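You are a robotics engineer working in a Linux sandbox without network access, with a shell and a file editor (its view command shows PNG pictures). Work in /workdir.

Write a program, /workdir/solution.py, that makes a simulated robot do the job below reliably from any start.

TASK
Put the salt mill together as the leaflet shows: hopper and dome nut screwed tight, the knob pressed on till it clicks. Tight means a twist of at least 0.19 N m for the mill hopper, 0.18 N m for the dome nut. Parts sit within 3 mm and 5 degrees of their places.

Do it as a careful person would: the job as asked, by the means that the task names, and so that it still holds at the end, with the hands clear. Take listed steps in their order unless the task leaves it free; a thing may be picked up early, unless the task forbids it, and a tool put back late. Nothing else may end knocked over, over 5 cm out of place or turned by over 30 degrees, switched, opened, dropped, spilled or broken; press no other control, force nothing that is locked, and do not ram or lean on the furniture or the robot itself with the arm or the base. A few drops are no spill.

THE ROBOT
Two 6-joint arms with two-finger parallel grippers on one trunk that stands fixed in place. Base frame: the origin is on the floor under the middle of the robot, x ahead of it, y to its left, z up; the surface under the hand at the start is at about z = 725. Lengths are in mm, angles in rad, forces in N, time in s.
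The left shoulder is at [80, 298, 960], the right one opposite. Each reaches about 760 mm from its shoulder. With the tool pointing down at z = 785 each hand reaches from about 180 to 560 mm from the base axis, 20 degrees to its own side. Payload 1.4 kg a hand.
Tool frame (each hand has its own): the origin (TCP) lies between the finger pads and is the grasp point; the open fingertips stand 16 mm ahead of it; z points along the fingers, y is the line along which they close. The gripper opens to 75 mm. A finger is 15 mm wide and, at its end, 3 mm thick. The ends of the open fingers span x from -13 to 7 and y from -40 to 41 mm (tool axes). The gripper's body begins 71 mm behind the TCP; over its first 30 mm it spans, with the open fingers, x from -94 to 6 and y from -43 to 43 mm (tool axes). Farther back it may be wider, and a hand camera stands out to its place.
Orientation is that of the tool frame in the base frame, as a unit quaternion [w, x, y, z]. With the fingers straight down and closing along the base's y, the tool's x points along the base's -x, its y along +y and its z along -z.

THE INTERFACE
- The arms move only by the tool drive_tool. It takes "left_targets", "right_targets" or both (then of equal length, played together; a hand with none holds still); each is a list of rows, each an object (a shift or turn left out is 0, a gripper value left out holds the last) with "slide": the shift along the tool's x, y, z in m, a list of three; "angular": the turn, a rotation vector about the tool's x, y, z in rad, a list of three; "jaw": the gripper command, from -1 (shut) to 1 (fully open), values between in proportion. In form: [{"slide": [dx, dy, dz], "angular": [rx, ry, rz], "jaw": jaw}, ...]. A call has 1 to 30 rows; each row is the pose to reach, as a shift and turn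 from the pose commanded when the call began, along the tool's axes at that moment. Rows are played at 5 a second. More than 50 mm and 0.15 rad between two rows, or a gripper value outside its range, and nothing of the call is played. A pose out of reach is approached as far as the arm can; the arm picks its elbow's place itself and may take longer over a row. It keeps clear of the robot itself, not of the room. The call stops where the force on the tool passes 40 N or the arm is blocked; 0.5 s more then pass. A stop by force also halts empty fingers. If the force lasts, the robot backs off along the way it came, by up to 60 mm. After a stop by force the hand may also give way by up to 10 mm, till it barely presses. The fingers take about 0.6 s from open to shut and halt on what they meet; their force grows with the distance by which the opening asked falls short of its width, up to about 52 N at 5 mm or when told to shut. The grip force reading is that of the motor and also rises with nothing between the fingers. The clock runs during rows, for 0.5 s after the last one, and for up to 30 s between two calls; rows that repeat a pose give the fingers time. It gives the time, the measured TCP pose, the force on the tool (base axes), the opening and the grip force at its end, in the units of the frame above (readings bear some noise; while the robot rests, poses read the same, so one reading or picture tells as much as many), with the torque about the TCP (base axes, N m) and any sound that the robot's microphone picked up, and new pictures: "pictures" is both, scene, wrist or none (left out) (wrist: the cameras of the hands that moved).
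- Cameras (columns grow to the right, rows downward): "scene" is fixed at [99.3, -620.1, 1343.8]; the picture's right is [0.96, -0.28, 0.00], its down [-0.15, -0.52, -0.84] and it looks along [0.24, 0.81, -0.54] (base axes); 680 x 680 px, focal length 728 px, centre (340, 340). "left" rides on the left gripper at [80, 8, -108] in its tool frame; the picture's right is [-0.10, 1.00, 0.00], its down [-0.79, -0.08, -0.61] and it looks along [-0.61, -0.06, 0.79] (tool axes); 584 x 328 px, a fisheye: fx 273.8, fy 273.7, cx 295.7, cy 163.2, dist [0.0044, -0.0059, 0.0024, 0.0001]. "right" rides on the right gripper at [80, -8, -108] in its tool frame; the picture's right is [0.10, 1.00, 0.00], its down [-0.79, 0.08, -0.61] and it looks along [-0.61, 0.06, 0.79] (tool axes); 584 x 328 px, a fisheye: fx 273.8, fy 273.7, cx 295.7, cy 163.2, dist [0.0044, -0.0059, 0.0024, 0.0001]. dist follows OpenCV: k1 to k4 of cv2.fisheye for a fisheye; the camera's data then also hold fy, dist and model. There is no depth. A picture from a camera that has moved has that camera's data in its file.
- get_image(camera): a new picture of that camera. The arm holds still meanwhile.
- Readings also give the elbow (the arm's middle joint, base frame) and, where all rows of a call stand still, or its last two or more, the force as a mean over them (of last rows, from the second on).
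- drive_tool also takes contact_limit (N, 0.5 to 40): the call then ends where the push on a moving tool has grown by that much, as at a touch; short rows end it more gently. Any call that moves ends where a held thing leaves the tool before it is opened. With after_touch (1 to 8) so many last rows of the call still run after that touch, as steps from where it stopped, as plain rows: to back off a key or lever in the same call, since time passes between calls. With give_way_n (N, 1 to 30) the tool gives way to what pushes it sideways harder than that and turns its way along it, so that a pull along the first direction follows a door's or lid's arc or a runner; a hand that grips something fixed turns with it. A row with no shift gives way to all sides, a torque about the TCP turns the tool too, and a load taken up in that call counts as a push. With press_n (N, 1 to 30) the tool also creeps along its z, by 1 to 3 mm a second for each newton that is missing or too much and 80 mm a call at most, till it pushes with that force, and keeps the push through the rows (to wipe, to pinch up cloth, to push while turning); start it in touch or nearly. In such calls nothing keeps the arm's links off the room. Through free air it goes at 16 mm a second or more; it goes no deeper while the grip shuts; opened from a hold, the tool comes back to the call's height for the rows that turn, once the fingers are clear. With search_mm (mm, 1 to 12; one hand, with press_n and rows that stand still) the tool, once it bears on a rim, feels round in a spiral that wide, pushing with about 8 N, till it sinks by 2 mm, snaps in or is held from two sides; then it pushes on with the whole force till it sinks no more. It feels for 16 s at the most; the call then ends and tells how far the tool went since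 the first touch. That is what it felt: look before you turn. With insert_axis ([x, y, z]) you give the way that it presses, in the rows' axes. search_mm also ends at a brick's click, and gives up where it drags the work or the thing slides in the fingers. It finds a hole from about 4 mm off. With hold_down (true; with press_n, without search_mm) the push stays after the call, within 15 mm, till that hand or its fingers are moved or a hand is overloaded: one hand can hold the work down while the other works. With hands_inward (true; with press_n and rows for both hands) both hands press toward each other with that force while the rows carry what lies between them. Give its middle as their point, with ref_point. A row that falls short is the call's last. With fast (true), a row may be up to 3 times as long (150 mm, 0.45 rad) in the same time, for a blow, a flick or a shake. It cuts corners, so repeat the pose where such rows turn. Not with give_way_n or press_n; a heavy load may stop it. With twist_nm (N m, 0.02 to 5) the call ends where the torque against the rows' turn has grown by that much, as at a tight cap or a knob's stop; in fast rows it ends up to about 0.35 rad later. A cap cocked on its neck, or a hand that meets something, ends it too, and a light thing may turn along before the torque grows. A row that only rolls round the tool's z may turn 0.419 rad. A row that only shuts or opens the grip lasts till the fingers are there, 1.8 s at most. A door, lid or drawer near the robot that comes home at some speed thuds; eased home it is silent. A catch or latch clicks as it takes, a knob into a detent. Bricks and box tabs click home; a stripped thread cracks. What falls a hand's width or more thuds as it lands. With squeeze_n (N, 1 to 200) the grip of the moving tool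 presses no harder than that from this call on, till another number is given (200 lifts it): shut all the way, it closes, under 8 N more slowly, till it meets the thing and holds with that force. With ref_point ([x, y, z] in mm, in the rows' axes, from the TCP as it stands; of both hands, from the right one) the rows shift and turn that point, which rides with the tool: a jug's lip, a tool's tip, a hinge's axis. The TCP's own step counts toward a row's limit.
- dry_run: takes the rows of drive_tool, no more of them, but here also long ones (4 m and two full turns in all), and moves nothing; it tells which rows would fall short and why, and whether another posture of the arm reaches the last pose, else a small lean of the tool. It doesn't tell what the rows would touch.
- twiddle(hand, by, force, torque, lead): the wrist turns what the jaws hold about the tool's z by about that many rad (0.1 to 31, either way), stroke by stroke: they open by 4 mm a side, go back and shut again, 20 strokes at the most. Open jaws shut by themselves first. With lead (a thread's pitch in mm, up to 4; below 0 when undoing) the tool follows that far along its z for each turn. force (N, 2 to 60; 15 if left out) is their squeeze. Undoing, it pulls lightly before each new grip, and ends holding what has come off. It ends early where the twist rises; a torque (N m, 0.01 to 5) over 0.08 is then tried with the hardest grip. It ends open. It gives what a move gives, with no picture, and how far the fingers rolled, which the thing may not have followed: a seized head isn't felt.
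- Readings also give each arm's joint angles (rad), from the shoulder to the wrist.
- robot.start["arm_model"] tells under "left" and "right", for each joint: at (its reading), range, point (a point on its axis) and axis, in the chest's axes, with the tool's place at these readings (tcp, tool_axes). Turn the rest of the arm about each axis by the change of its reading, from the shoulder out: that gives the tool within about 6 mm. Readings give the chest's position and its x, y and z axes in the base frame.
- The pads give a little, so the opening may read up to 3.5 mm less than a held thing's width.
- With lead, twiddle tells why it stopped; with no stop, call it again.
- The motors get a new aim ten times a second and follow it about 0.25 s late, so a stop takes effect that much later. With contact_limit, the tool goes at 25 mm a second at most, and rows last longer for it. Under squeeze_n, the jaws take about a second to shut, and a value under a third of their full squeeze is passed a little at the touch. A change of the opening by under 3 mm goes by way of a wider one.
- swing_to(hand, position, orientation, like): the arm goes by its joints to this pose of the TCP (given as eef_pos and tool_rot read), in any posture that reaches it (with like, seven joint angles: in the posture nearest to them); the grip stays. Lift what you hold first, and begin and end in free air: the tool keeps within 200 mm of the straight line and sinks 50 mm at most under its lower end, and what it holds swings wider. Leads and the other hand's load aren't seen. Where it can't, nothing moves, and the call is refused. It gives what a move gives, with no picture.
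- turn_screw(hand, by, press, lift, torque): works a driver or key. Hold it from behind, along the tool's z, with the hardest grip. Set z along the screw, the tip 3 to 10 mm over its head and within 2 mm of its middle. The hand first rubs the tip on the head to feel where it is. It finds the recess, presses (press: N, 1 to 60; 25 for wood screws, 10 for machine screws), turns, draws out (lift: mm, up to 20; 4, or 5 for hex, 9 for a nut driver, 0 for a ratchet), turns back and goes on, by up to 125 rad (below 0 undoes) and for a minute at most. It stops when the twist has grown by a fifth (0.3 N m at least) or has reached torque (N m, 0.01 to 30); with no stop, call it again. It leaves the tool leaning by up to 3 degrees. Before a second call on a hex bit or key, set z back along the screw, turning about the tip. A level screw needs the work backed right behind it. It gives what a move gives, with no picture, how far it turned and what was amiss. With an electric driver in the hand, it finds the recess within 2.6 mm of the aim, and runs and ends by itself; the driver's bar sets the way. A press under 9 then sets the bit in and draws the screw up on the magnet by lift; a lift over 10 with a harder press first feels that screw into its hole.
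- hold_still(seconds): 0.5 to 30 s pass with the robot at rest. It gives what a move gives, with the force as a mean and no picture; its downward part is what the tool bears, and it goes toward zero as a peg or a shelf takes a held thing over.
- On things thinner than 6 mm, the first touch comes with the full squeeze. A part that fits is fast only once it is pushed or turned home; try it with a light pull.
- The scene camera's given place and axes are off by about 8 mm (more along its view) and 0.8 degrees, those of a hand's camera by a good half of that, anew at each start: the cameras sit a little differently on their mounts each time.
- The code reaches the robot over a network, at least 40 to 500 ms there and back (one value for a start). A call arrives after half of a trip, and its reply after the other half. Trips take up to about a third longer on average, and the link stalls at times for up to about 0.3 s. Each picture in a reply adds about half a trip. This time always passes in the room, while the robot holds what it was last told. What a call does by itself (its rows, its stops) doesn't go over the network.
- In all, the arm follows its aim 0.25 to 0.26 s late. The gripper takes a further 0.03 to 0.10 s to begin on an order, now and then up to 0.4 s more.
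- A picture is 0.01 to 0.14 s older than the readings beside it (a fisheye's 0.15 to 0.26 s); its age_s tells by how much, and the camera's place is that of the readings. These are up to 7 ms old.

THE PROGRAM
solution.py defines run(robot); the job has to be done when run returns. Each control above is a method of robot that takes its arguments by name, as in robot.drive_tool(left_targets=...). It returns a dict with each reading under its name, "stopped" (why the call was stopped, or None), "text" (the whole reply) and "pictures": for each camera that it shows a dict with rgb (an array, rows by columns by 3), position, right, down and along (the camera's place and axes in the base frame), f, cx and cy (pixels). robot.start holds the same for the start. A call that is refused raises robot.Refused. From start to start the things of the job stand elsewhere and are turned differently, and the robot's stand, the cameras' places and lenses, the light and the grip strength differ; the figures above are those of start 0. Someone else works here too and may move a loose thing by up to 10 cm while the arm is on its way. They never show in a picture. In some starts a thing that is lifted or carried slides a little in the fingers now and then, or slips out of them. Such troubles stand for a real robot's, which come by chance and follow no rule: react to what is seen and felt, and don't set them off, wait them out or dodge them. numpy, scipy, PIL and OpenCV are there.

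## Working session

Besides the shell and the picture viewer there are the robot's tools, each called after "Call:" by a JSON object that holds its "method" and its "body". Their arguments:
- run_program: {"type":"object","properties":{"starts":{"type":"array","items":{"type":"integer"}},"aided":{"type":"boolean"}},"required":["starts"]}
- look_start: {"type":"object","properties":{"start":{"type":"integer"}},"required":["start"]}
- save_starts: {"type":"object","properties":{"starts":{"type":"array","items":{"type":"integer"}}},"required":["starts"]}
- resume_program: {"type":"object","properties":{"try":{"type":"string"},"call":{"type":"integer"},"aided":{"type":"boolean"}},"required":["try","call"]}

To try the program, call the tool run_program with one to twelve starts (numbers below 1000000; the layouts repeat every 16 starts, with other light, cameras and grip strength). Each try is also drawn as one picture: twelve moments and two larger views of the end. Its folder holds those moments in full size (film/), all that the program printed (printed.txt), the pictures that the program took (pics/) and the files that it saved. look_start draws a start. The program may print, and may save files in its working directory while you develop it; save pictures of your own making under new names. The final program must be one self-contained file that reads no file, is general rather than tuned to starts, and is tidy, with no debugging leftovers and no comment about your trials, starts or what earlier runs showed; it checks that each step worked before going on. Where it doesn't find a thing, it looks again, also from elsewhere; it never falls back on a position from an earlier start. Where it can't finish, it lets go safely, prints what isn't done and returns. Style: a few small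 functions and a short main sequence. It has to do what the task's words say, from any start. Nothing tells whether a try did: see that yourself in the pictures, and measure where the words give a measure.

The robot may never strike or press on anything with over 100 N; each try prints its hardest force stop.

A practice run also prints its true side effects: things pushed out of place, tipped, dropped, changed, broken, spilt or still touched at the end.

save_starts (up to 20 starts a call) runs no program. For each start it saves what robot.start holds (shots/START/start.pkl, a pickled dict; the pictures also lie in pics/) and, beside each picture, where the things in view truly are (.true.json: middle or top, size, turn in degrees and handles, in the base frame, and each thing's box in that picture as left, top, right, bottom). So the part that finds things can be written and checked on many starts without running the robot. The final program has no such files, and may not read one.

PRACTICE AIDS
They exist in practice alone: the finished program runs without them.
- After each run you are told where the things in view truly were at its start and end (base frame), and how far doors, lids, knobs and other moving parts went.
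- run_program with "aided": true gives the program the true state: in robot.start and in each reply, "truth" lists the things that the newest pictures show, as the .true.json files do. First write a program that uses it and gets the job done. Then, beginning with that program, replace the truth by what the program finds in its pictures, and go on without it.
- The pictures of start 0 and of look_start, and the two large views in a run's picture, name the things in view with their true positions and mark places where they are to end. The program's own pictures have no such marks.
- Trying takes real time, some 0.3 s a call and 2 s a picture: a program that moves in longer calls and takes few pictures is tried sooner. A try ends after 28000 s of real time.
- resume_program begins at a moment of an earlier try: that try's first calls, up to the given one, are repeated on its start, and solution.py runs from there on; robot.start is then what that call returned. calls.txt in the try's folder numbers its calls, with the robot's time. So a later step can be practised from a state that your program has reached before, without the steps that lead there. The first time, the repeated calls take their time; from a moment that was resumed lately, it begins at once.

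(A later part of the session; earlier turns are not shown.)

```bash
cd /workdir && cat src/c_shapes.py src/d_arm.py
```

```text
# ---------------------------------------------------------------- shapes

def pairs(curve):
    return np.stack([curve[:-1], curve[1:]], 1)


class Lathe:
    """A solid of revolution; its profile runs from the foot outward and up, as (radius, height)."""

    def __init__(self, profile, pose=np.eye(4), sharp=0.6):
        self.profile, self.pose, self.sharp = np.array(profile, float), pose, sharp
        (_, low), (radius, high) = self.profile.min(0), self.profile.max(0)
        self.corners = apply(pose, list(product((-radius, radius), (-radius, radius), (low, high))))
        self.corner = np.array([0, low - 40])
        width, height = ((self.profile.max(0) + 40 - self.corner) * 4).astype(int)
        inside = np.zeros((height, width), np.uint8)
        cv2.fillPoly(inside, [np.round((self.profile - self.corner) * 4).astype(np.int32)], 1)
        self.field = (cv2.distanceTransform(1 - inside, cv2.DIST_L2, 5) - cv2.distanceTransform(inside, cv2.DIST_L2, 5)).T / 4

    def distance(self, points):
        local = apply(inverse(self.pose), points)
        cell = (np.stack([np.hypot(local[..., 0], local[..., 1]), local[..., 2]], -1) - self.corner) * 4 + 0.5
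        near = np.clip(cell, 0, np.array(self.field.shape) - 1)
        return self.field[near[..., 0].astype(int), near[..., 1].astype(int)] + np.abs(cell - near).max(-1) / 4

    def edges(self, eye, step):
        """Short lines, as pairs of points, that show as edges from the eye: sharp rims and the outline."""
        eye, lines = apply(inverse(self.pose), eye), [np.zeros((0, 2, 3))]
        spokes = lambda angle, at: np.stack(np.broadcast_arrays(at[0] * np.cos(angle), at[0] * np.sin(angle), at[1]), -1)
        grazing = lambda at, way: at[0] * way[1] + (eye[2] - at[1]) * way[0]
        bearing, away = np.arctan2(eye[1], eye[0]), np.hypot(*eye[:2]) + 1e-6
        ends = np.roll(self.profile, -1, 0)
        ways = unit(ends - self.profile)
        for start, end, way, before in zip(self.profile, ends, ways, np.roll(ways, 1, 0)):
            if start[0] > 0:
                angles = np.linspace(0, 2 * np.pi, int(6.3 * start[0] / step) + 6)
                facing = [away * np.cos(angles[1:] - angles[1] / 2) * w[1] > grazing(start, w) for w in (way, before)]
                lines.append(pairs(spokes(bearing + angles, start))[(facing[0] != facing[1]) | (way @ before < self.sharp)])
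            if way[1] > 0.1:
                at = np.linspace(start, end, int(np.linalg.norm(end - start) / step) + 2).T
                side = grazing(at, way) / (away * way[1])
                if np.abs(side).max() < 1:
                    lines += [pairs(spokes(bearing + sign * np.arccos(side), at)) for sign in (-1, 1)]
        return apply(self.pose, np.vstack(lines))


class Hull:
    """A convex solid given by its corners."""

    def __init__(self, corners):
        self.corners = np.array(corners, float)
        hull = ConvexHull(self.corners)
        self.planes = np.unique(hull.equations.round(6), axis=0)
        self.lines = {tuple(sorted(np.delete(corner, k))) for face, corner in enumerate(hull.simplices) for k in range(3)
                      if hull.equations[face, :3] @ hull.equations[hull.neighbors[face, k], :3] < 0.9}

    def distance(self, points):
        return (points @ self.planes[:, :3].T + self.planes[:, 3]).max(-1)

    def edges(self, eye, step):
        ends = [self.corners[list(line)] for line in self.lines]
        return np.vstack([pairs(np.linspace(a, b, int(np.linalg.norm(b - a) / step) + 2)) for a, b in ends])


def box(xs, ys, zs):
    return Hull(list(product(xs, ys, zs)))


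def ring(inner, outer, low, high, pose=np.eye(4)):
    return Lathe([(inner, low), (outer, low), (outer, high), (inner, high)], pose)


def dome(radius, low, high):
    return [(radius * np.cos(a), low + (high - low) * np.sin(a)) for a in np.linspace(0, np.pi / 2, 7)[:-1]] + [(0, high)]


class Shape:
    """Several solids. tint is the log of red and of blue over green, compared with the table's."""

    def __init__(self, *solids, tint=None):
        self.solids, self.tint = solids, tint
        corners = np.vstack([solid.corners for solid in solids])
        self.low, self.high = corners.min(0), corners.max(0)
        self.middle, self.half = (self.low + self.high) / 2, (self.high - self.low) / 2
        scattered = np.random.default_rng(0).uniform(self.low, self.high, (3000, 3))
        self.inside = scattered[self.distance(scattered, 1) < -0.5][:120]

    def distance(self, points, reach):
        nearest = (np.abs(points - self.middle) - self.half).max(-1)
        near = nearest < reach
        if near.any():
            nearest[near] = np.min([solid.distance(points[near]) for solid in self.solids], 0)
        return nearest


def distance_to(things, points, reach=1):
    """Distance of points from the nearest of things (pairs of shape and pose); it is exact within reach."""
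    nearest = np.full(np.shape(points)[:-1], 999.0)
    for shape, pose in things:
        nearest = np.minimum(nearest, shape.distance(apply(inverse(pose), points), reach))
    return nearest


# Each part has its origin in the middle of its foot; the base's bay and the drawer's front face -x.
SHAPES = {
    "base": Shape(box((-57.2, 57.2), (-57.2, 57.2), (0, 11.3)), box((-44.6, 44.6), (29.4, 44.6), (11.3, 51)),
                  box((-44.6, 44.6), (-44.6, -29.4), (11.3, 51)), box((35, 44.6), (-29.4, 29.4), (11.3, 51)),
                  box((-44.6, 44.6), (-44.6, 44.6), (51, 65.5)), box((-49.6, 49.6), (-49.6, 49.6), (65.5, 71.3)),
                  Lathe([(18.2, 71.3), (24, 71.3), (24, 80.4), (22.7, 81.7), (19.5, 81.7), (18.2, 80.4)], sharp=0.8)),
    "hopper": Shape(ring(25.1, 28.7, 0, 55), tint=(0.39, -0.35)),
    "drawer": Shape(box((-39, 39), (23, 28), (0, 36)), box((-39, 39), (-28, -23), (0, 36)), box((34, 39), (-23, 23), (0, 36)),
                    box((-39, 34), (-23, 23), (0, 4)), box((-45, -39), (-35, 35), (0, 42)),
                    Lathe([(0, 0), (2.5, 0), (2.5, 9), (8, 10), (8, 16), (5, 19), (0, 19)], frame((-45, 0, 21), turn(1, -np.pi / 2)))),
    "lid": Shape(Lathe([(6.8, 0), (24.3, 0), (24.3, 5), (28.8, 5), (28.8, 9), (13, 9), (13, 23.5), (6.8, 23.5)]), tint=(-0.26, 0.35)),
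    "burr ring": Shape(ring(12.4, 17.7, 0, 19.5), tint=(-0.18, 0.24)),
    "collar": Shape(ring(5, 16.6, 0, 9), tint=(0.66, 0.32)),
    "crank": Shape(ring(4.4, 12.2, 0, 10), box((11, 77.5), (-6, 6), (0, 5)), ring(0, 3.2, 5, 20, frame((70, 0, 0))), tint=(-0.21, 0.39)),
    "spindle rest": Shape(box((-30, 30), (-30, 30), (0, 15.5)), tint=(-0.08, 0.05)),
    "spindle": Shape(Lathe([(0, 0), (2.5, 0), (2.5, 10), (11.5, 10), (6, 26), (6, 87.5), (4.4, 87.5), (4.4, 108.5), (2.9, 108.8), (2.9, 120.6), (0, 120.6)])),
    "dome nut": Shape(Lathe([(0, 0), (13.1, 0)] + dome(13.1, 10, 20)), tint=(0.02, -0.45)),
    "knob": Shape(Lathe([(0, 0), (10.6, 0), (13, 9), (14.5, 17)] + dome(14.8, 22, 34)), tint=(-0.07, 0.0)),
}
FINGER = [(x, y, z) for z, xs, ys in ((16, (-3, 7), (0, 2)), (-55, (-70, 7), (0, 26))) for x in xs for y in ys]
FINGERS = {sign: Shape(Hull(np.array(FINGER) * [1, sign, 1])) for sign in (-1, 1)}
PALM = Shape(box((-94, 7), (-70, 70), (-110, -52)), box((-75, -13), (-31, 31), (-195, -110)))


def hand_shapes(pose, opening):
    return [(PALM, pose)] + [(FINGERS[sign], pose @ frame((0, sign * opening / 2, 0))) for sign in (-1, 1)]


# ---------------------------------------------------------------- fitting shapes to pictures

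SIGHT_LINE = np.r_[1.2, 2.2, np.arange(3.5, 40, 2.5), np.arange(42, 150, 5)][:, None, None]


def edges_of(shape, pose, eye, step):
    return apply(pose, np.vstack([solid.edges(apply(inverse(pose), eye), step) for solid in shape.solids])).transpose(1, 0, 2)


def outline(things, view, others):
    """Points on the visible edges of things, with their pixels and the edges' normals there."""
    eye = view.pose[:3, 3]
    starts, ends = np.hstack([edges_of(shape, pose, eye, max(np.linalg.norm(eye - pose[:3, 3]) / 90, shape.half.min() / 7))
                              for shape, pose in things])
    points = (starts + ends) / 2
    pixels, along = view.pixels(points), view.pixels(ends) - view.pixels(starts)
    seen = view.shows(pixels) & (np.linalg.norm(along, axis=1) > 0.8)
    line = points[seen] + SIGHT_LINE * unit(eye - points[seen])
    seen[seen] = ((distance_to(things + others, line) > -0.6).all(0)
                  & (distance_to(hand_shapes(view.hand, view.opening), line[2:]) > 0.7).all(0))
    return points[seen], pixels[seen], unit(along[seen]) @ [[0, 1], [-1, 0]]


def edge_strength(view, pixels, normals, reach):
    """How strongly the picture shows an edge at half-pixel steps along the normals, from 0 to 1."""
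    offsets = np.arange(-2 * reach - 1, 2 * reach + 2)[:, None] / 2
    lines = [pixels[:, None] + offsets * normals[:, None] + side * normals[:, None, ::-1] * [1, -1] for side in (-1.2, 0, 1.2)]
    colours = sum(cv2.remap(view.tones, line.astype(np.float32), None, cv2.INTER_CUBIC) for line in lines) / 3
    change = np.linalg.norm(colours[:, 2:] - colours[:, :-2], axis=2)
    return change / (change + 0.5)


def fit(things, views, spread, others, pivot, axes=np.eye(3)):
    """Fits things as one body to the edges in views. spread is the uncertainty: 3 shifts along axes, 3 turns about pivot.

    The things may look a little wider than they are, and the later views may see them higher than the first.
    Returns the body's motion, and the share of the expected edges that were found, less what chance would give.
    """
    spread = np.r_[np.maximum(spread, 1e-5), 1.2, 0.25 / max(12, *(shape.half[:2].min() for shape, _ in things))]
    motion, change, step, chance = np.eye(4), np.zeros(8), np.zeros(8), np.random.default_rng(0)
    for reach, scales in ((16, (1, 1, 0.5, 0.25, 0.1)), (8, (0.2, 0.1)), (4, ())):
        slopes, strengths = [], []
        for view in views:
            lift = UP * (view is not views[0])
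            points, pixels, normals = outline([(shape, moved(motion @ pose, change[6] * lift)) for shape, pose in things], view, others)
            if len(points):
                across, spokes = np.einsum("ni,nij->nj", normals, view.slopes(points)), points - pivot - axes @ change[:3]
                slopes.append(np.c_[across @ axes, np.cross(spokes, across) @ axes, across @ lift, (spokes * across)[:, :2].sum(1)])
                strengths.append(edge_strength(view, pixels, normals, reach))
        if sum(map(len, slopes)) < 12:
            return np.eye(4), 0.0
        slopes, strengths = np.vstack(slopes), np.vstack(strengths)
        for scale in scales:
            tries = step + np.r_[np.zeros((1, 8)), chance.normal(size=(1200, 8))] * spread * scale
            cells = np.clip(np.round(2 * (tries @ slopes.T + reach)), 0, 4 * reach).astype(int)
            scores = strengths[np.arange(len(slopes)), cells].mean(1) - 0.004 * (((change + tries) / spread) ** 2).sum(1)
            step = tries[scores.argmax()]
        step, share = snap(slopes, strengths, step, change, spread)
        change[:7], step[:7] = change[:7] + step[:7], 0
        motion = frame(pivot + axes @ change[:3], rot(axes @ change[3:6])) @ frame(-pivot)
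    return motion, share


def snap(slopes, strengths, step, change, spread):
    """Refines a step of the pose so that each point falls on the nearest edge."""
    before, middle, after = strengths[:, :-2], strengths[:, 1:-1], strengths[:, 2:]
    peaks = np.where((middle > before) & (middle >= after), middle, 0)
    places = np.arange(middle.shape[1]) - middle.shape[1] // 2 + (after - before) / np.maximum(4 * middle - 2 * before - 2 * after, 1e-6)
    rows = np.arange(len(slopes))
    for width in (1.4, 1.0, 0.8, 0.7, 0.7):
        misses = places / 2 - (slopes @ step)[:, None]
        pulls = peaks ** 2 * np.exp(-0.5 * (misses / width) ** 2)
        miss, weight = misses[rows, pulls.argmax(1)], pulls.max(1) * 4
        step = step + np.linalg.solve(slopes.T @ (slopes * weight[:, None]) + np.diag(spread ** -2),
                                      slopes.T @ (weight * miss) - (change + step) / spread ** 2)
    clear = peaks > 0.3
    return step, (clear & (np.abs(misses) < 0.8)).any(1).mean() - 1.6 * (clear & (np.abs(misses) > 0.8)).mean()


# ---------------------------------------------------------------- moving a soft arm

STIFFNESS = np.array([80.0, 80, 80, 40, 10, 10])
FRICTION = np.array([0.004, 0.022, 0.013, 0.013, 0.0105, 0.0115])
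SCATTER = np.array([0.002, 0.005, 0.005, 0.005, 0.003, 0.003])
BACKLASH = np.array([0.0027, 0.001, 0.0, 0.0005, 0.0023, 0.0015])
FINGERTIP = np.array([1.5, 0, 16])


class Trouble(Exception):
    """A step did not go as planned; it may be tried again."""


def between(start, end, step):
    """Poses on the straight way from start to end."""
    a, b = tool_angles(start), tool_angles(end)
    count = int(max(np.linalg.norm(end[:3, 3] - start[:3, 3]) / step, np.linalg.norm(b - a) / 5)) + 1
    return [tool(row[:3], *row[3:]) for row in np.linspace(np.r_[start[:3, 3], a], np.r_[end[:3, 3], b], count + 1)[1:]]


class Arm:
    """One arm. Poses are true ones; q are the motors' readings and aim is their command."""

    def __init__(self, robot, side):
        self.robot, self.side = robot, side
        self.stand, self.errors, self.play, self.lag = np.eye(4), USUAL_ERRORS, np.zeros(6), np.zeros(6)
        self.q, self.sag, self.friction = np.zeros(6), np.zeros(6), FRICTION
        self.held, self.grip, self.heard = None, None, ""
        self.read(robot.start)
        self.relax()

    def read(self, reply):
        q = joints_read(self.side, reply)
        self.lag = np.clip(self.lag - (q - self.q), -BACKLASH, BACKLASH)
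        self.play = self.play * np.exp(-4 * np.abs(q - self.q).max())
        self.q, self.opening, self.reply = q, reply[f"{self.side}_grip_width"], reply
        self.heard += str(reply.get("heard", ""))

    def relax(self):
        """Commands the pose in which the arm stands, which ends any push and makes the command known."""
        self.aim = np.clip(self.q, LOWEST - 0.04, HIGHEST + 0.04)
        pose = chain(self.side, self.aim)[6]
        quaternion = np.roll(Rotation.from_matrix(pose[:3, :3]).as_quat(), 1)
        self.read(self.robot.swing_to(hand=self.side, position=pose[:3, 3].tolist(), orientation=quaternion.tolist()))

    @property
    def joints(self):
        return true_joints(self.side, self.q + self.lag, self.errors) + self.play

    @property
    def pose(self):
        return self.frames(self.joints)[6]

    def frames(self, joints):
        return self.stand @ chain(self.side, joints)

    def joints_at(self, pose):
        return joints_for(self.side, inverse(self.stand) @ pose)

    def readings_at(self, pose):
        joints = self.joints_at(pose)
        q = joints - (self.joints - self.q)
        return q + joints - self.play - true_joints(self.side, q + self.lag, self.errors)

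    def lead(self, q, force, torque=(0, 0, 0)):
        """By how much the command must lead the joints for the hand to exert a force (N) and torque (N m)."""
        frames = self.frames(q + self.joints - self.q)
        return jacobian(self.side, frames, frames[6, :3, 3]).T @ np.r_[np.array(force) / 1000, torque] / STIFFNESS

    def drive(self, aims, opening=None, **options):
        """Plays joint commands as rows."""
        jaw = {} if opening is None else {"jaw": float(np.clip(opening / 37.5 - 1, -1, 1))}
        aims = self.smoothed(aims)
        for first in range(0, len(aims), 30):
            part, back = aims[first:first + 30], inverse(chain(self.side, self.aim)[6])
            steps = [back @ chain(self.side, aim)[6] for aim in part]
            rows = [{"slide": (step[:3, 3] / 1000).tolist(), "angular": rotvec(step[:3, :3]).tolist(), **jaw} for step in steps]
            reply = self.robot.drive_tool(**{f"{self.side}_targets": rows}, **options)
            self.read(reply)
            self.aim = part[-1]
            if reply["stopped"]:
                self.relax()
                raise Trouble(reply["stopped"])

    def aims_for(self, poses):
        """Commands that lead each joint through poses by its friction."""
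        aims, expected = [self.aim], self.q
        for q in map(self.readings_at, poses):
            way = np.sign(q - expected) * (np.abs(q - expected) > 0.002)
            kept = expected + self.sag + np.clip(aims[-1] - expected - self.sag, -self.friction, self.friction)
            aims.append(np.where(way, q + self.sag + way * (self.friction + BACKLASH) + np.abs(way) * self.lag, kept))
            expected = np.where(way, q, expected)
        return aims[1:]

    def smoothed(self, aims):
        """Puts in commands between those that are too far apart for a row."""
        rows, rest = [self.aim], list(np.clip(aims, LOWEST - 0.04, HIGHEST + 0.04))
        while rest:
            step = inverse(chain(self.side, rows[-1])[6]) @ chain(self.side, rest[0])[6]
            if np.linalg.norm(step[:3, 3]) > 48 or np.linalg.norm(rotvec(step[:3, :3])) > 0.145:
                rest.insert(0, (rows[-1] + rest[0]) / 2)
            else:
                rows.append(rest.pop(0))
        return rows[1:]

    def follow(self, poses, opening=None, force=(0, 0, 0), rest=1, **options):
        """Moves through poses, with a push if one is given; the fingers go to the opening first."""
        aims = [aim + self.lead(aim, force) for aim in self.aims_for(poses)]
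        self.drive([self.aim] * (opening is not None) + aims + aims[-1:] * rest, opening, **options)

    def go(self, pose, step=25, **how):
        self.follow(between(self.pose, pose, step), **how)

    def rise(self, height, step=10):
        self.go(moved(self.pose, height * UP), step)

    def jaws(self, opening, **options):
        self.drive([self.aim] * 2, opening, **options)

    def nudge(self, change, brace=0):
        """Turns some joints a little; the others rest in the middle of their friction."""
        way = np.sign(change)
        self.drive([self.q + self.sag + brace + change + way * (self.friction + BACKLASH) + np.abs(way) * self.lag] * 2)

    def dip(self, depth):
        """Lowers the hand by the shoulder alone, which keeps it in line better than all joints together."""
        self.nudge(np.eye(6)[1] * depth / np.hypot(*(self.pose[:3, 3] - shoulder(self.side))[:2]), -0.003 * np.eye(6)[2])

    def settle(self, goal, point, tolerance=0.5, height=1.5, gap=0, tries=12):
        """Brings a point of the hand to where the goal has it, or to a dip of gap above that, by the fewest joints."""
        for _ in range(tries):
            frames = self.frames(self.joints)
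            slopes = jacobian(self.side, frames, apply(frames[6], point))
            miss = np.r_[apply(goal, point) - apply(frames[6], point), rotvec(goal[:3, :3] @ frames[6, :3, :3].T)]
            weights = np.diag(1 / np.r_[tolerance, tolerance, height, 0.022, 0.022, 0.035])
            weights[:2, 2] = -bool(gap) * slopes[:2, 1] / slopes[2, 1] / tolerance
            slopes, miss = weights @ slopes, weights @ (miss + gap * slopes[:, 1] / slopes[2, 1])
            if np.hypot(*miss[:2]) < 1 and np.abs(miss).max() < 1:
                return
            changes = [np.linalg.pinv(slopes * used) @ miss * used for used in np.array(list(product((0, 1), repeat=6)))[1:]]
            change = min(changes, key=lambda change: ((miss - slopes @ change) ** 2).sum() + 0.1 * ((slopes * SCATTER * (change != 0)) ** 2).sum())
            before = self.q
            self.nudge(change)
            self.learn_friction(before, np.sign(change))

    def learn_friction(self, before, way):
        """After a free move from the joint angles before, notes how much lead each joint has needed."""
        surplus = way * (self.aim - self.q - self.sag) - np.abs(way) * self.friction
        surplus = np.where(way * (self.q - before) > 0.002, surplus, np.maximum(surplus, 0.005) * np.abs(way)).clip(-0.012, 0.012)
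        self.sag = np.clip(self.sag + 0.18 * way * surplus, -0.8 * FRICTION, 0.8 * FRICTION)
        self.friction = np.clip(self.friction + 0.18 * surplus, 0.6 * FRICTION, 1.5 * FRICTION)

    def twist(self):
        """The clockwise torque (N m) that the wrist's springs put on what the fingertips hold."""
        frames = self.frames(self.joints)
        share = np.linalg.solve(jacobian(self.side, frames, apply(frames[6], FINGERTIP)), -np.eye(6)[5])
        return (share * STIFFNESS * (self.aim - self.q - np.sign(share) * FRICTION))[4:].sum()

    def picture(self):
        return View(self.side, self.robot.get_image(camera=self.side)["pictures"][self.side], self.opening, self.lag, self.stand)
```

```bash
cd /workdir && cat src/e_find.py src/f_bench.py
```

```text
# ---------------------------------------------------------------- finding things on the table

CELL, MARGIN = 1.5, 90


class Plan:
    """The edges that several views agree on, as maps seen from above, one for each height."""

    def __init__(self, views, low, high):
        self.views, self.maps = views, {}
        self.grid = np.stack(np.meshgrid(*[np.arange(a, b, CELL) for a, b in zip(low, high)], indexing="ij"), -1)

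    def edges_at(self, height):
        if height not in self.maps:
            points = np.dstack([self.grid, np.full(self.grid.shape[:2], TABLE + height)])[::4, ::4]
            size = np.array(points.shape[1::-1]) * 4
            stretch = lambda coarse: cv2.warpAffine(coarse.astype(np.float32), np.eye(2, 3) * 4, size, borderMode=cv2.BORDER_REPLICATE)
            total, weights = 0, 0.3
            for view in self.views:
                pixels, offset = stretch(view.pixels(points)), view.pose[:3, 3] - points
                weight = stretch(offset[..., 2] * 300 ** 2 / np.linalg.norm(offset, axis=2) ** 3).clip(0, 2)
                weight *= cv2.remap(view.free, pixels, None, cv2.INTER_NEAREST)
                tones = cv2.remap(view.tones, pixels, None, cv2.INTER_LINEAR)
                slope = cv2.Sobel(tones, -1, 0, 1) + 1j * cv2.Sobel(tones, -1, 1, 0)
                total = total + weight * (slope ** 2).sum(2) / ((np.abs(slope) ** 2).sum(2) + 9)
                weights = weights + weight
            self.maps[height] = [np.pad(cv2.GaussianBlur(part / weights, (0, 0), 0.8), MARGIN) for part in (total.real, total.imag)]
        return self.maps[height]

    def candidates(self, shape, poses, count):
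        """The likeliest places of a shape that rests on the table in one of the given poses."""
        best, which = np.zeros(self.grid.shape[:2], np.float32), np.zeros(self.grid.shape[:2], int)
        for k, pose in enumerate(poses):
            starts, ends = edges_of(shape, pose, np.array([9.0, 5, 3000]), 4.5)
            points, along = (starts + ends) / 2, (ends - starts) @ [1, 1j, 0]
            seen = (np.abs(along) > 1.5) & (distance_to([(shape, pose)], points + SIGHT_LINE * UP) > -0.6).all(0)
            seen &= distance_to([(shape, pose)], points + 9 * UP) > 0.5
            score = np.zeros_like(best)
            for point, way in zip(points[seen], -(along[seen] / np.abs(along[seen])) ** 2):
                i, j = np.round(point[:2] / CELL).astype(int) + MARGIN
                for edges, factor in zip(self.edges_at(5 * round(point[2] / 5)), (way.real, way.imag)):
                    cv2.scaleAdd(edges[i:i + score.shape[0], j:j + score.shape[1]], factor, score, score)
            score /= seen.sum()
            which[score > best] = k
            best = np.maximum(best, score)
        peaks = np.argwhere((best == cv2.dilate(best, np.ones((13, 13)))) & (best > 0))
        peaks = peaks[np.argsort(-best[tuple(peaks.T)])[:count]]
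        return [(best[i, j], moved(poses[which[i, j]], (*self.grid[i, j], TABLE))) for i, j in peaks]

    def discolour(self, shape, pose, views):
        """A penalty for a colour that is not the shape's."""
        if shape.tint is None:
            return 0
        table = np.dstack([self.grid, np.full(self.grid.shape[:2], TABLE)])[::12, ::12].reshape(-1, 3)
        tints = [view.colour(apply(pose, shape.inside)) - view.colour(table[view.sees(table)]) for view in views]
        return max(0, np.linalg.norm(np.median(tints, 0) - shape.tint) - 0.2)


# ---------------------------------------------------------------- the bench: where things are, and ways between them

# What stands around the work, from the foot of the mill's base: leaflet, shelf, bottles and the neighbouring tables.
SURROUNDINGS = Shape(Hull([(x, y, z) for x, z in ((86, 0), (170, 212), (280, 0)) for y in (-265, 245)]),
                     box((105, 600), (-310, 900), (278, 700)), box((-117, 280), (303, 470), (0, 208)),
                     box((-190, 280), (370, 900), (0, 60)), box((-260, 400), (-800, -288), (-50, 16)),
                     box((-200, 400), (-800, -335), (0, 62)))
TRUNK = Shape(box((-150, 105), (-150, 150), (0, 1080)), box((-150, 90), (-100, 100), (1080, 1400)))
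TABLE_LOW, TABLE_HIGH = np.array([-235, -280]), np.array([85, 300])
YAWS = {"base": range(-24, 25, 4), "drawer": range(0, 360, 6), "crank": range(0, 360, 5), "spindle rest": range(0, 90, 6)}
FIRST_LOOKS = ((330, 260, 990, -45, 20, 15), (340, 150, 985, 20, 35, 0), (330, 30, 975, 0, 12, 10),
               (320, 60, 1040, -25, 30, 10), (330, 170, 965, -5, -5, 0))
CLOSER_LOOKS = ((-170, 170, 900, 0, 0, 0), (-180, 30, 890, -15, 5, 10), (-70, 60, 910, -35, 25, 0),
                (-120, 120, 880, 25, 40, -10), (-50, 190, 920, -10, 22, 15), (-110, 180, 900, -70, 15, 0))

# Balls (x, y, z, radius) that fill a finger and the rest of the hand, in the tool's frame.
FINGER_BALLS = np.array([(x, r, z, r) for z, r, xs in ((14.5, 1.7, (5.5, -2)), (6, 3, (4, -8)), (-4, 4, (3, -6, -15)),
                         (-18, 6, (1, -12, -25)), (-35, 9.5, (-2, -20, -40)), (-50, 13, (-6, -30, -55, -80))) for x in xs])
HAND_BALLS = np.array([(x, y, -75, 20) for x in (-14, -44, -74) for y in (-27, 0, 27)] + [(-88, 0, -94, 20)]
                      + [(-44, 0, z, 33) for z in (-110, -140, -170)] + [(x, 0, -123, 11) for x in (5, 30, 55)]
                      + [(90, y, -120, 19) for y in (-9, 9)])
LINK_BALLS = [(3, (x, 0, z), 37) for x, z in ((-80, 74), (-50, 74), (-60, 35), (0, 0))] + [
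    (2, (-60, 0, z), 40) for z in (50, 100, 150, 200)] + [(2, (0, 0, 0), 55)]


def mirrored(side, x, y, z, yaw, pitch, roll, origin=(0, 0)):
    """A pose given for the left hand, for either hand."""
    sign = -SIGN[side]
    return tool((origin[0] + x, origin[1] + sign * y, z), sign * yaw, pitch, sign * roll)


def balls_of(frames, opening):
    """An arm as balls, the fingers' first."""
    hand = np.vstack([(FINGER_BALLS + [0, opening / 2, 0, 0]) * [1, sign, 1, 1] for sign in (-1, 1)] + [HAND_BALLS])
    return np.vstack([np.c_[apply(frames[6], hand[:, :3]), hand[:, 3]]]
                     + [np.r_[apply(frames[link], centre), radius] for link, centre, radius in LINK_BALLS])


def clearest(views, shape, pose):
    points = apply(pose, shape.inside)
    return sorted(views, key=lambda view: -view.sees(points).mean() / np.linalg.norm(view.pose[:3, 3] - pose[:3, 3]))[:6]


class Bench:
    """What the robot knows of the table, and its ways of looking and moving there."""

    def __init__(self, robot):
        self.arms = {side: Arm(robot, side) for side in SIGN}
        self.poses, self.room = {}, [(TRUNK, np.eye(4))]
        self.sight, self.origin, self.built, self.searches = None, None, {"base": np.eye(4)}, 0

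    def things(self, *but):
        return [(SHAPES[name], pose) for name, pose in self.poses.items() if name not in but]

    def other(self, arm):
        return self.arms["left" if arm.side == "right" else "right"]

    def holder(self, name):
        return next((arm for arm in self.arms.values() if arm.held == name), None)

    def clearance(self, arm, poses, opening, things, theirs=None, load=None):
        """The room that the arm has at each pose of the hand."""
        postures = [arm.frames(np.clip(arm.joints_at(pose), LOWEST - 0.1, HIGHEST + 0.1)) for pose in poses]
        balls = np.array([balls_of(frames, opening) for frames in postures])
        room = distance_to(things + self.room, balls[..., :3], 80)
        body = slice(2 * len(FINGER_BALLS), None)
        room[:, body] = np.minimum(room[:, body], balls[:, body, 2] - TABLE)
        if theirs is not None:
            room = np.minimum(room, (cdist(balls[..., :3].reshape(-1, 3), theirs[:, :3]) - theirs[:, 3] - 10).min(1).reshape(room.shape))
        room = (room - balls[..., 3]).min(1)
        if load is not None:
            carried = np.array([apply(frames[6], load) for frames in postures])
            room = np.minimum(room, distance_to(things + self.room, carried, 40).min(1) - 2)
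        return room

    def travel(self, arm, goal, opening=None):
        """Moves the hand to goal by the clearest of several ways up, over and down."""
        load = apply(arm.grip, SHAPES[arm.held].inside) if arm.held else None
        start, other, ways = arm.pose, self.other(arm), []
        theirs = balls_of(other.frames(other.joints), other.opening)
        for rise, pull in product((0, 40, 90, 150), (0, 90)):
            top = max(start[2, 3], goal[2, 3]) + rise
            corners = [start] + [moved(pose, (-pull, 0, top - pose[2, 3])) for pose in (start, goal)] + [goal]
            for way in [corners] + [[start, goal]] * (rise + pull == 0):
                poses = [pose for a, b in zip(way, way[1:]) for pose in between(a, b, 28)]
                room = self.clearance(arm, poses, max(opening or 0, arm.opening), self.things(), theirs, load)
                strain = sum(max(0, -slack(arm.joints_at(pose))) for pose in poses)
                ways.append(((np.maximum(28 - room, 0) ** 2).sum() + 3 * len(poses) + 300 * strain, room, poses))
        _, room, poses = min(ways, key=lambda way: way[0])
        if room.min() < min(-3, room[0] - 3):
            raise Trouble("no free way")
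        slow_end = between(poses[-2], poses[-1], 10) if len(poses) > 1 else poses
        arm.follow(poses[:-1] + slow_end, opening, rest=2)
        before = arm.readings_at(([start] + poses)[-2])
        arm.learn_friction(before, np.sign(arm.q - before) * (np.abs(arm.q - before) > 0.012))

    def park(self, arm):
        goal = mirrored(arm.side, 300, 350, 1020, 0, 10, 0)
        if np.linalg.norm(goal - arm.pose) > 40:
            self.travel(arm, goal)

    def look(self, arm):
        view = self.sight.locate(arm.picture())
        arm.errors, arm.play = self.sight.errors[arm.side], view.play
        return view

    def pictures_from(self, looks, origin=(0, 0)):
        """Pictures from both hands; with each search their places shift a little."""
        views, origin = [], np.add(origin, 25 * bool(self.searches) * turn(2, 2.4 * self.searches)[:2, 0])
        for arm in [arm for arm in self.arms.values() if not arm.held]:
            self.park(self.other(arm))
            for look in looks:
                poses = [moved(mirrored(arm.side, *look, origin), rise * UP) for rise in range(0, 121, 30)]
                self.travel(arm, poses[self.clearance(arm, poses, 75, self.things()).clip(max=20).argmax()], 75)
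                views.append(arm.picture())
        return views

    def calibrate(self, views):
        self.sight = Sight(views)
        for arm in self.arms.values():
            arm.errors = self.sight.errors[arm.side]

    def level(self, views):
        """Corrects the robot's stand so that the things found have their feet on the table."""
        feet = np.array([pose[:3, 3] for name, pose in self.poses.items() if name != "spindle"])
        middle = feet.mean(0)
        slope = np.linalg.lstsq(feet[:, :2] - middle[:2], feet[:, 2] - middle[2], rcond=None)[0]
        change = frame((*middle[:2], TABLE), rot([-slope[1], slope[0], 0])) @ frame(-middle)
        self.poses = {name: upright(apply(change, pose[:3, 3]), heading(pose)) for name, pose in self.poses.items()}
        self.sight.points = apply(change, self.sight.points)
        for item in views + list(self.arms.values()):
            item.stand = change @ item.stand
        for view in views:
            view.place(self.sight.errors[view.side])

    def find_base(self, views):
        self.calibrate(views)
        if not self.find("base", Plan(views, (300, -200), (720, 300))):
            raise Trouble("the base was not found")
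        self.level(views)

    def survey(self):
        """Calibrates both arms by sight, and finds the base and then all other things."""
        self.poses, self.room = {}, self.room[:1]
        views = self.pictures_from(FIRST_LOOKS)
        self.find_base(views)
        self.origin = self.poses["base"][:2, 3]
        self.room.append((SURROUNDINGS, frame((*self.origin, TABLE))))
        views += self.pictures_from(CLOSER_LOOKS, self.origin)
        self.find_base(views)
        self.find_loose(views)
        self.level(views)

    def find_loose(self, views):
        self.poses = {name: pose for name, pose in self.poses.items() if name in self.built or pose[2, 3] > TABLE + 40}
        plan = Plan(views, self.origin + TABLE_LOW, self.origin + TABLE_HIGH)
        for name in SHAPES:
            if name not in self.poses and not self.holder(name):
                self.find(name, plan)

    def search(self):
        """Looks over the table again, for the mill and the loose things."""
        self.searches += 1
        views = [self.sight.locate(view) for view in self.pictures_from(CLOSER_LOOKS, self.origin)]
        if not self.measure(["base"], clearest(views, SHAPES["base"], self.poses["base"]), least=0.3):
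            self.poses = {"base": self.poses["base"]}
            self.find("base", Plan(views, self.poses["base"][:2, 3] - 130, self.poses["base"][:2, 3] + 130))
        self.set_mill(self.poses["base"])
        self.find_loose(views)

    def set_mill(self, base):
        """Notes that the base, with all that is built on it, stands on the table there."""
        base = upright((*base[:2, 3], TABLE), heading(base))
        self.poses.update({name: base @ pose for name, pose in self.built.items()})

    def find(self, name, plan):
        """Seeks a thing in a plan of the table, by its edges and its colour."""
        shape, others, found = SHAPES[name], self.things(name), []
        if name == "spindle":
            candidates = [(0.5, moved(pose, 6 * UP)) for other, pose in self.poses.items() if other == "spindle rest"]
        else:
            candidates = [(score, pose) for score, pose in plan.candidates(shape, [upright((0, 0, 0), yaw) for yaw in np.radians(YAWS.get(name, [0]))], 24)
                          if distance_to(others, apply(pose, shape.inside), -99).min() > 0]
        for score, pose in candidates[:6]:
            if found and max(merit for merit, _ in found) > 0.6 and score < 0.6 * candidates[0][0]:
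                break
            views = clearest(plan.views, shape, pose)
            motion, quality = fit([(shape, pose)], views, np.r_[2, 2, 2, 0, 0, 0.04 * (name in YAWS)], others, pose[:3, 3])
            found.append((quality + score / 2 - plan.discolour(shape, motion @ pose, views), motion @ pose))
        score, pose = max(found, key=lambda pair: pair[0], default=(0, None))
        if score > 0.45:
            self.poses[name] = pose
        return score > 0.45

    def measure(self, names, views, shift=3.0, height=1.2, lean=0.0, spin=0.05, along=(), least=0.2):
        """Corrects the pose of things, as one body, from views; things named in along go with them. Tells if they are there."""
        spread = np.r_[shift, shift, height, lean, lean, spin * (names[0] in YAWS)]
        motion, quality = fit([(SHAPES[name], self.poses[name]) for name in names], views, spread,
                              self.things(*names) + self.loads(), self.poses[names[0]][:3, 3])
        self.note("measure", names, views, motion, quality)
        if quality > least:
            self.poses.update({name: motion @ self.poses[name] for name in {*names, *along}})
        return quality > least

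    def loads(self):
        """The parts that are held, and the hands that hold them."""
        return [thing for arm in self.arms.values() if arm.held
                for thing in [(SHAPES[arm.held], arm.pose @ arm.grip)] + hand_shapes(arm.pose, arm.opening + 2)]

    def measure_grip(self, arm, views, lean=0.03):
        """Corrects the pose of the held part in the hand, allowing for a slip if it fits badly; tells if it is there."""
        hand, fits = views[0].hand, []
        for shift, lean in ((1.5, lean), (4, 0.12)):
            spread = np.r_[shift, 0.8, shift, 0.008, lean, 0.06 * (arm.held in YAWS)]
            motion, quality = fit([(SHAPES[arm.held], hand @ arm.grip)], views, spread, self.things() + self.loads()[1:],
                                  apply(hand, (0, 0, 10)), turn(2, np.radians(tool_angles(hand)[0])))
            self.note("grip", [arm.held], views, motion, quality)
            fits.append((quality - 0.08 * len(fits), motion))
            if quality > 0.45:
                break
        quality, motion = max(fits, key=lambda pair: pair[0])
        if quality > 0.15:
            arm.grip = inverse(hand) @ motion @ hand @ arm.grip
        return quality > 0.15
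```

```bash
cd /workdir && cat src/g_hands.py src/i_main.py dev/full.py dev/rec.py mk.sh tr.sh
```

```text
# ---------------------------------------------------------------- picking up and putting down

Grip = namedtuple("Grip", "point width opening lift yaws pitches")
ANY, PITCHES = range(0, 360, 15), (20, 27, 34, 41)

# How far down the fingertips reach on each part, its width there, the opening to come with, the hand's way up and its headings.
GRIPS = {
    "base": Grip((0, 0, 72), 47.4, 68, 30, ANY, PITCHES),
    "drawer": Grip((-22, 0, 19), 56, 75, 40, (0, 180), (27, 34)),
    "burr ring": Grip((0, 0, 10.5), 35.4, 55, 32, ANY, PITCHES),
    "spindle": Grip((0, 0, 50), 12, 36, 35, ANY, PITCHES),
    "hopper": Grip((0, 0, 32), 57.4, 75, 40, ANY, PITCHES),
    "lid": Grip((0, 0, 11), 26, 46, 32, ANY, PITCHES),
    "collar": Grip((0, 0, 1.2), 33.2, 53, 30, ANY, PITCHES[:3]),
    "crank": Grip((0, 0, 1.2), 24.4, 44, 35, (-25, -12, 0, 12, 25, 170, 180, 190), PITCHES[:3]),
    "dome nut": Grip((0, 0, 1.5), 26.2, 46, 35, ANY, PITCHES[:3]),
    "knob": Grip((0, 0, 11), 29.6, 50, 40, ANY, PITCHES),
}
Choice = namedtuple("Choice", "cost arm grasp goal")
NO_CHOICE = Choice(50, None, None, None)


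def grasp_of(name, yaw, pitch):
    """The hand's pose in the part's frame."""
    return tool(GRIPS[name].point + 5.5 * np.sin(np.radians(pitch)) * UP, yaw, pitch) @ frame(-FINGERTIP)


def grips(arm, name):
    return -4.5 < arm.opening - GRIPS[name].width < 2


def spun(pose, yaws):
    return [pose @ upright((0, 0, 0), yaw) for yaw in np.radians(yaws)]


class Hands(Bench):
    """Picks parts up and puts them down."""

    def awkwardness(self, arm, name, hand, rise, known):
        """The cost of having the hand at a pose and rise mm above it; over 50 it cannot be done."""
        key = (arm.side, rise, *np.round(hand[:3], 1).ravel() + 0.0)
        if key not in known:
            poses = [hand, moved(hand, rise * UP)]
            joints = [arm.joints_at(pose) for pose in poses]
            free = min(map(slack, joints))
            room = self.clearance(arm, poses, GRIPS[name].opening, self.things(name)).min() if free > 0 else 0
            known[key] = 99 if room < 2 else ((max(0, 16 - room) / 5) ** 2 + (max(0, 0.3 - free) / 0.15) ** 2
                                              + (joints[0][5] / 1.3) ** 2 + ((tool_angles(hand)[1] - 18) / 20) ** 2)
        return known[key]

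    def choose(self, name, start, goals, hover=30, known=None, sweep=(0,)):
        """The best arm and grasp for bringing a part from start to one of the goals."""
        grip, known, best = GRIPS[name], {} if known is None else known, NO_CHOICE
        for arm, yaw, pitch in product(self.arms.values(), grip.yaws, grip.pitches):
            grasp = grasp_of(name, yaw, pitch)
            cost = self.awkwardness(arm, name, start @ grasp, grip.lift, known)
            for goal in goals if cost < best.cost else ():
                total = cost + max(self.awkwardness(arm, name, moved(pose, 14 * UP) @ grasp, hover - 14, known) for pose in spun(goal, sweep))
                if total < best.cost:
                    best = Choice(total, arm, grasp, goal)
        return best

    def free_spots(self, name, here, keep_free):
        """A few free places on the table for a part, the nearer to here the better, each at several headings."""
        shape = SHAPES[name]
        low, high = self.origin + TABLE_LOW, self.origin + TABLE_HIGH
        spots = np.array(list(product(np.arange(low[0], high[0], 12), np.arange(low[1], high[1], 12), [TABLE])))
        room = distance_to(self.things(name) + self.room + list(keep_free), spots + 4 * UP, 150)
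        room = np.minimum(room, np.minimum(spots[:, :2] - low, high - spots[:, :2]).min(1) + 12) - shape.half[:2].max()
        merit, chosen = np.minimum(room, 45) - 0.05 * np.linalg.norm(spots - here[:3, 3], axis=1), []
        while len(chosen) < 5 and room[merit.argmax()] > 12:
            chosen.append(spots[merit.argmax()])
            merit[np.linalg.norm(spots - chosen[-1], axis=1) < 50] = -999
        return [[pose @ frame(-shape.middle * [1, 1, 0]) for pose in spun(frame(spot), range(0, 360, 30))] for spot in chosen]

    def pick(self, name, choice):
        """Looks at a part from above and grips it."""
        arm, grip = choice.arm, GRIPS[name]
        if arm is None:
            raise Trouble(f"the {name} is out of reach")
        self.park(self.other(arm))
        if self.poses[name][2, 3] < TABLE + 12:
            self.poses[name][2, 3] = TABLE + 6 * (name == "spindle")
        self.travel(arm, moved(self.poses[name] @ choice.grasp, grip.lift * UP), grip.opening)
        if not self.measure([name], [self.look(arm)], least=0.28):
            if name not in self.built:
                del self.poses[name]
            raise Trouble(f"the {name} is not where it was seen")
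        hand = self.poses[name] @ choice.grasp
        arm.go(moved(hand, 6 * UP), 12)
        arm.go(hand, 4)
        arm.settle(hand, FINGERTIP, 1.2, 1.2, tries=6)
        arm.jaws(0, squeeze_n=200)
        if not grips(arm, name):
            arm.jaws(grip.opening)
            arm.rise(grip.lift)
            raise Trouble(f"the fingers missed the {name}")
        arm.held, arm.grip = name, inverse(arm.pose) @ self.poses.pop(name)
        arm.grip[1, 3] -= apply(arm.grip, grip.point)[1]
        self.measure_grip(arm, [self.look(arm)], lean=0.005)

    def ease(self, arm, opening):
        """Takes the push off the hand, then opens it."""
        arm.drive([arm.q + arm.sag + np.clip(arm.aim - arm.q - arm.sag, -FRICTION / 2, FRICTION / 2)])
        arm.jaws(opening)

    def let_go(self, arm, rise=30):
        name = arm.held
        self.poses[name], arm.held = arm.pose @ arm.grip, None
        self.ease(arm, min(75, arm.opening + 16))
        arm.rise(rise)
        return name

    def put_down(self, arm, goal):
        """Stands the held part on the table."""
        self.travel(arm, moved(goal, 22 * UP) @ inverse(arm.grip))
        arm.go(moved(goal, -1.5 * UP) @ inverse(arm.grip), 6)
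        name = self.let_go(arm, GRIPS[arm.held].lift)
        self.poses[name] = upright((*self.poses[name][:2, 3], TABLE), heading(self.poses[name]) * (name in YAWS))
        self.measure([name], [self.look(arm)])

    def set_aside(self, name, keep_free=(), then=(), sweep=(0,)):
        """Moves a part to a free place; with then, to one from which it can be brought to one of those goals."""
        known, options = {}, [(99, NO_CHOICE)]
        for goals in self.free_spots(name, self.poses[name], keep_free):
            for goal in goals:
                choice = self.choose(name, self.poses[name], [goal], known=known)
                further = self.choose(name, goal, then, 30, known, sweep).cost if then and choice.arm else 0
                options.append((choice.cost + further, choice))
            if min(cost for cost, _ in options) < 5:
                break
        choice = min(options, key=lambda option: option[0] + 99 * (option[1].arm is None))[1]
        self.pick(name, choice)
        choice.arm.rise(25)
        self.put_down(choice.arm, choice.goal)

    def clear(self, zone, but):
        """Sets aside the parts that stand in a zone."""
        for name in self.standing_in(zone, but):
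            self.set_aside(name, zone)

    def standing_in(self, zone, but):
        return [name for name, pose in self.poses.items()
                if name not in but and distance_to(zone, apply(pose, SHAPES[name].inside)).min() < 0]

    def handiest(self, arm, goals, hover=30):
        """The goal that the held part can best be brought to."""
        return min(goals, key=lambda goal: self.awkwardness(arm, arm.held, moved(goal, 14 * UP) @ inverse(arm.grip), hover - 14, {}))

    def fetch(self, name, goals, hover, keep_free=(), sweep=(0,)):
        """Picks a part up so that it can be brought to one of the goals; returns the arm and that goal."""
        if self.holder(name):
            return self.holder(name), self.handiest(self.holder(name), goals, hover)
        if name not in self.poses:
            raise Trouble(f"the {name} was not found")
        choice = self.choose(name, self.poses[name], goals, hover, sweep=sweep)
        for bearable in (20, 30, 49):
            if choice.cost > bearable and name != "spindle":
                self.set_aside(name, keep_free, [moved(goal, (hover - 30) * UP) for goal in goals], sweep)
                choice = self.choose(name, self.poses[name], goals, hover, sweep=sweep)
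        self.pick(name, choice)
        choice.arm.rise(25, 6)
        return choice.arm, choice.goal


# ---------------------------------------------------------------- the job

TRIES = 4
STEPS = (
    ("find the parts", Assembly.survey),
    ("put the drawer in", Assembly.insert_drawer),
    ("push the drawer home", Assembly.shut_drawer),
    ("draw the base within reach", Assembly.draw_near),
    ("put the burr ring in", lambda job: job.stack("burr ring")),
    ("put the spindle in", lambda job: job.stack("spindle")),
    ("put the hopper on", lambda job: job.stack("hopper")),
    ("screw the hopper tight", Assembly.screw_hopper),
    ("put the lid on", lambda job: job.stack("lid")),
    ("put the collar on", lambda job: job.stack("collar")),
    ("put the crank on", lambda job: job.stack("crank", range(-30, 121, 15), (24, -24))),
    ("put the dome nut on", lambda job: job.stack("dome nut")),
    ("screw the dome nut tight", Assembly.screw_nut),
    ("press the knob on", Assembly.press_knob),
    ("point the crank as the leaflet shows", Assembly.aim_crank),
    ("see that the drawer has stayed home", Assembly.shut_drawer),
)


def attempt(robot, job, label, step):
    """Tries a step; after trouble it frees the hands, looks the table over and tries again. Tells if it was done."""
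    for count in range(TRIES):
        try:
            if count and step is Assembly.survey:
                job.searches += 1
            elif count:
                job.free_hands()
                job.search()
            step(job)
            return True
        except (Trouble, robot.Refused) as trouble:
            print(f"Trying to {label}: {trouble}")
    return False


def withdraw(robot, job):
    """Puts down what is held and takes both hands away from the work."""
    try:
        if any(arm.held for arm in job.arms.values()):
            job.free_hands()
        for arm in job.arms.values():
            job.park(arm)
    except (Trouble, robot.Refused) as trouble:
        print(f"Taking the hands away: {trouble}")


def run(robot):
    job, to_do = Assembly(robot), list(STEPS)
    while to_do and attempt(robot, job, *to_do[0]):
        to_do.pop(0)
    withdraw(robot, job)
    print("Not done: " + "; ".join(label for label, _ in to_do) if to_do else "The mill is put together.")
_print=print
def print(*a,**k):
    if 'file' not in k and str(a[0]).startswith(('Trying','Taking','Not done')): say('TROUBLE',*a)
    _print(*a,**k)
def main(robot):
    b,k=restore(robot)
    for i in range(k,len(STEPS)):
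        ok=attempt(robot,b,*STEPS[i])
        if i==0:
            for n,p in b.poses.items(): say(n,p[:3,3],'%.0f'%np.degrees(heading(p)),tr(n))
        if not ok: print('Not done: '+STEPS[i][0]); break
        checkpoint(b,STEPS[i][0],i+1)
    else: print('ALL DONE')
    withdraw(robot,b)


import pickle, time, os, sys, traceback, glob, json
np.set_printoptions(precision=1, suppress=True, linewidth=200)
NAMES={'base':'salt mill base','drawer':'mill drawer','burr ring':'burr ring','spindle':'mill spindle','spindle rest':'spindle rest','hopper':'mill hopper','lid':'hopper lid','collar':'thrust collar','crank':'mill crank','dome nut':'dome nut','knob':'crank knob'}
KNOWN={'stopped','text','time_s','chest position','chest axes','truth','pictures','taken'}|{s+'_'+k for s in SIGN for k in ('eef_pos','tool_rot','force','torque','grip_width','grasp_force','joint angles','elbow','mean force')}
class Rec:
    def __init__(s, robot):
        s.robot=robot; s.start=robot.start; s.Refused=robot.Refused; s.n=0; s.t=0; s.truth={}; s.log=open('log.pkl','wb'); s.last=robot.start; s.t0=time.time(); s.state={}
        s.see(robot.start)
    def see(s,r):
        s.t=r.get("time_s",s.t); s.last=r; s.texts=(s.__dict__.get("texts",[])+[r.get("text","")])[-5:]
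        for t in r.get('truth') or []: s.truth[t['name']]=t
    def __getattr__(s,name):
        f=getattr(s.robot,name)
        def call(**kw):
            if time.time()>UNTIL: raise SystemError('out of practice time')
            r=f(**kw); s.see(r); s.n+=1
            s.put(dict(kind='call',n=s.n,name=name,kw=kw,reply={k:v for k,v in r.items() if k!='pictures'}))
            if r.get('stopped'): say('   STOPPED',r['stopped'])
            for k in r:
                if k not in KNOWN and 'joints allow' not in k and not k.startswith('stop'): say('   EXTRA',k,str(r[k])[:200])
            return r
        return call
    def put(s,x): pickle.dump(x,s.log); s.log.flush()
def key_of(r): return [round(r['time_s'],1)]+[round(x,1) for side in SIGN for x in r[side+'_eef_pos']]
def slim(v): return {k:x for k,x in v.__dict__.items() if k not in ('tones','words','spots','free')}
def say(*a):
    with open('trace.txt','a') as f: print('[%d %.0fs]'%(REC.n,REC.t),*a,file=f)
    if a[0].startswith('END'): print('[%d %.0fs]'%(REC.n,REC.t),*a)
def tr(name):
    t=REC.truth.get(NAMES[name]); return 'true(%s y%s t%s z%s)'%(t['centre'][:2],t['yaw'],t['tilt'],t['foot_top_z'][0]) if t else ''
def note(self,tag,names,*rest):
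    if tag in('measure','grip','drawer'):
        views,motion,q=rest
        arm=self.arms[views[0].side]
        poses={n:(views[0].hand@arm.grip if tag=='grip' else self.poses[n]) for n in names}
        p=poses[names[0]]; new=p if tag=='drawer' else motion@p
        REC.put(dict(kind='fit',n=REC.n,tag=tag,names=names,views=[slim(v) for v in views],poses=poses,motion=motion if tag!='drawer' else np.eye(4),q=q,all=dict(self.poses),truth=dict(REC.truth)))
        say('  ',tag,names[0],len(names),'q%.2f'%q,'d',apply(motion,p[:3,3])-p[:3,3],'r',np.degrees(rotvec(motion[:3,:3])),'at',new[:3,3],'%.0f'%np.degrees(heading(new)),'sup',[v.support for v in views],tr(names[0]))
    else: say('  ',tag,names,*[np.round(x,3 if np.abs(x).max()<0.7 else 1).tolist() for x in rest],*[tr(n) for n in names])
Bench.note=note
def checkpoint(b,label,step=None):
    REC.hold_still(seconds=0.5)
    d={k:v for k,v in b.__dict__.items() if k not in('arms','sight','room')}
    d=dict(bench=d,sight=b.sight.__dict__,arms={s:{k:v for k,v in a.__dict__.items() if k not in('robot','reply')} for s,a in b.arms.items()},n=REC.n,truth=REC.truth,step=step)
    pickle.dump(d,open('ck_%d.pkl'%REC.n,'wb')); json.dump(key_of(REC.last),open('ck_%d.key'%REC.n,'w'))
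    say('CHECKPOINT',label,'call',REC.n,'real %.0f cpu %.0f'%(time.time()-REC.t0,time.process_time()))
def restore(robot):
    if robot.start['time_s']<1: return Assembly(robot),0
    key=np.array(key_of(robot.start))
    dist,f=min((np.abs(np.array(json.load(open(f)))-key).max(),f) for f in glob.glob('/workdir/runs/*/ck_*.key'))
    d=pickle.load(open(f[:-3]+'pkl','rb')); REC.n=d['n']; REC.truth=d['truth']; say('restored',f,dist)
    b=Assembly.__new__(Assembly); b.__dict__.update(d['bench']); b.sight=Sight.__new__(Sight); b.sight.__dict__.update(d['sight']); b.arms={}; b.searches=d['bench'].get('searches',0)
    b.room=[(TRUNK,np.eye(4)),(SURROUNDINGS,frame((*b.origin,TABLE)))]
    for s,x in d['arms'].items():
        a=b.arms[s]=Arm.__new__(Arm); a.sag=np.zeros(6); a.friction=FRICTION; a.heard=''; a.__dict__.update(x); a.robot=robot
    return b,d['step']
def run(robot):
    global REC
    REC=Rec(robot)
    try: main(REC)
    except Exception: say('   ',traceback.format_exc()); print(traceback.format_exc()[-300:])
    say('END real %.0f cpu %.0f'%(time.time()-REC.t0,time.process_time()))
#!/bin/bash
# usage: mk.sh dev/X.py minutes
cd /workdir; cat src/*.py dev/rec.py "$1" > solution.py; echo "UNTIL=$(( $(date +%s) + 60*${2:-60} ))" >> solution.py; python3 -m py_compile solution.py
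#!/bin/bash
# tr.sh run [from call] [to call]
awk -v a=${2:-0} -v b=${3:-99999} '{n=substr($1,2)+0} /^\[/ {ok=(n>=a&&n<=b)} ok' /workdir/runs/$1/trace.txt | tr -s ' ' | sed "s/true//g; s/\.0\b//g; s/'//g; s/, /,/g; s/ [0-9]*s\]/]/"
```

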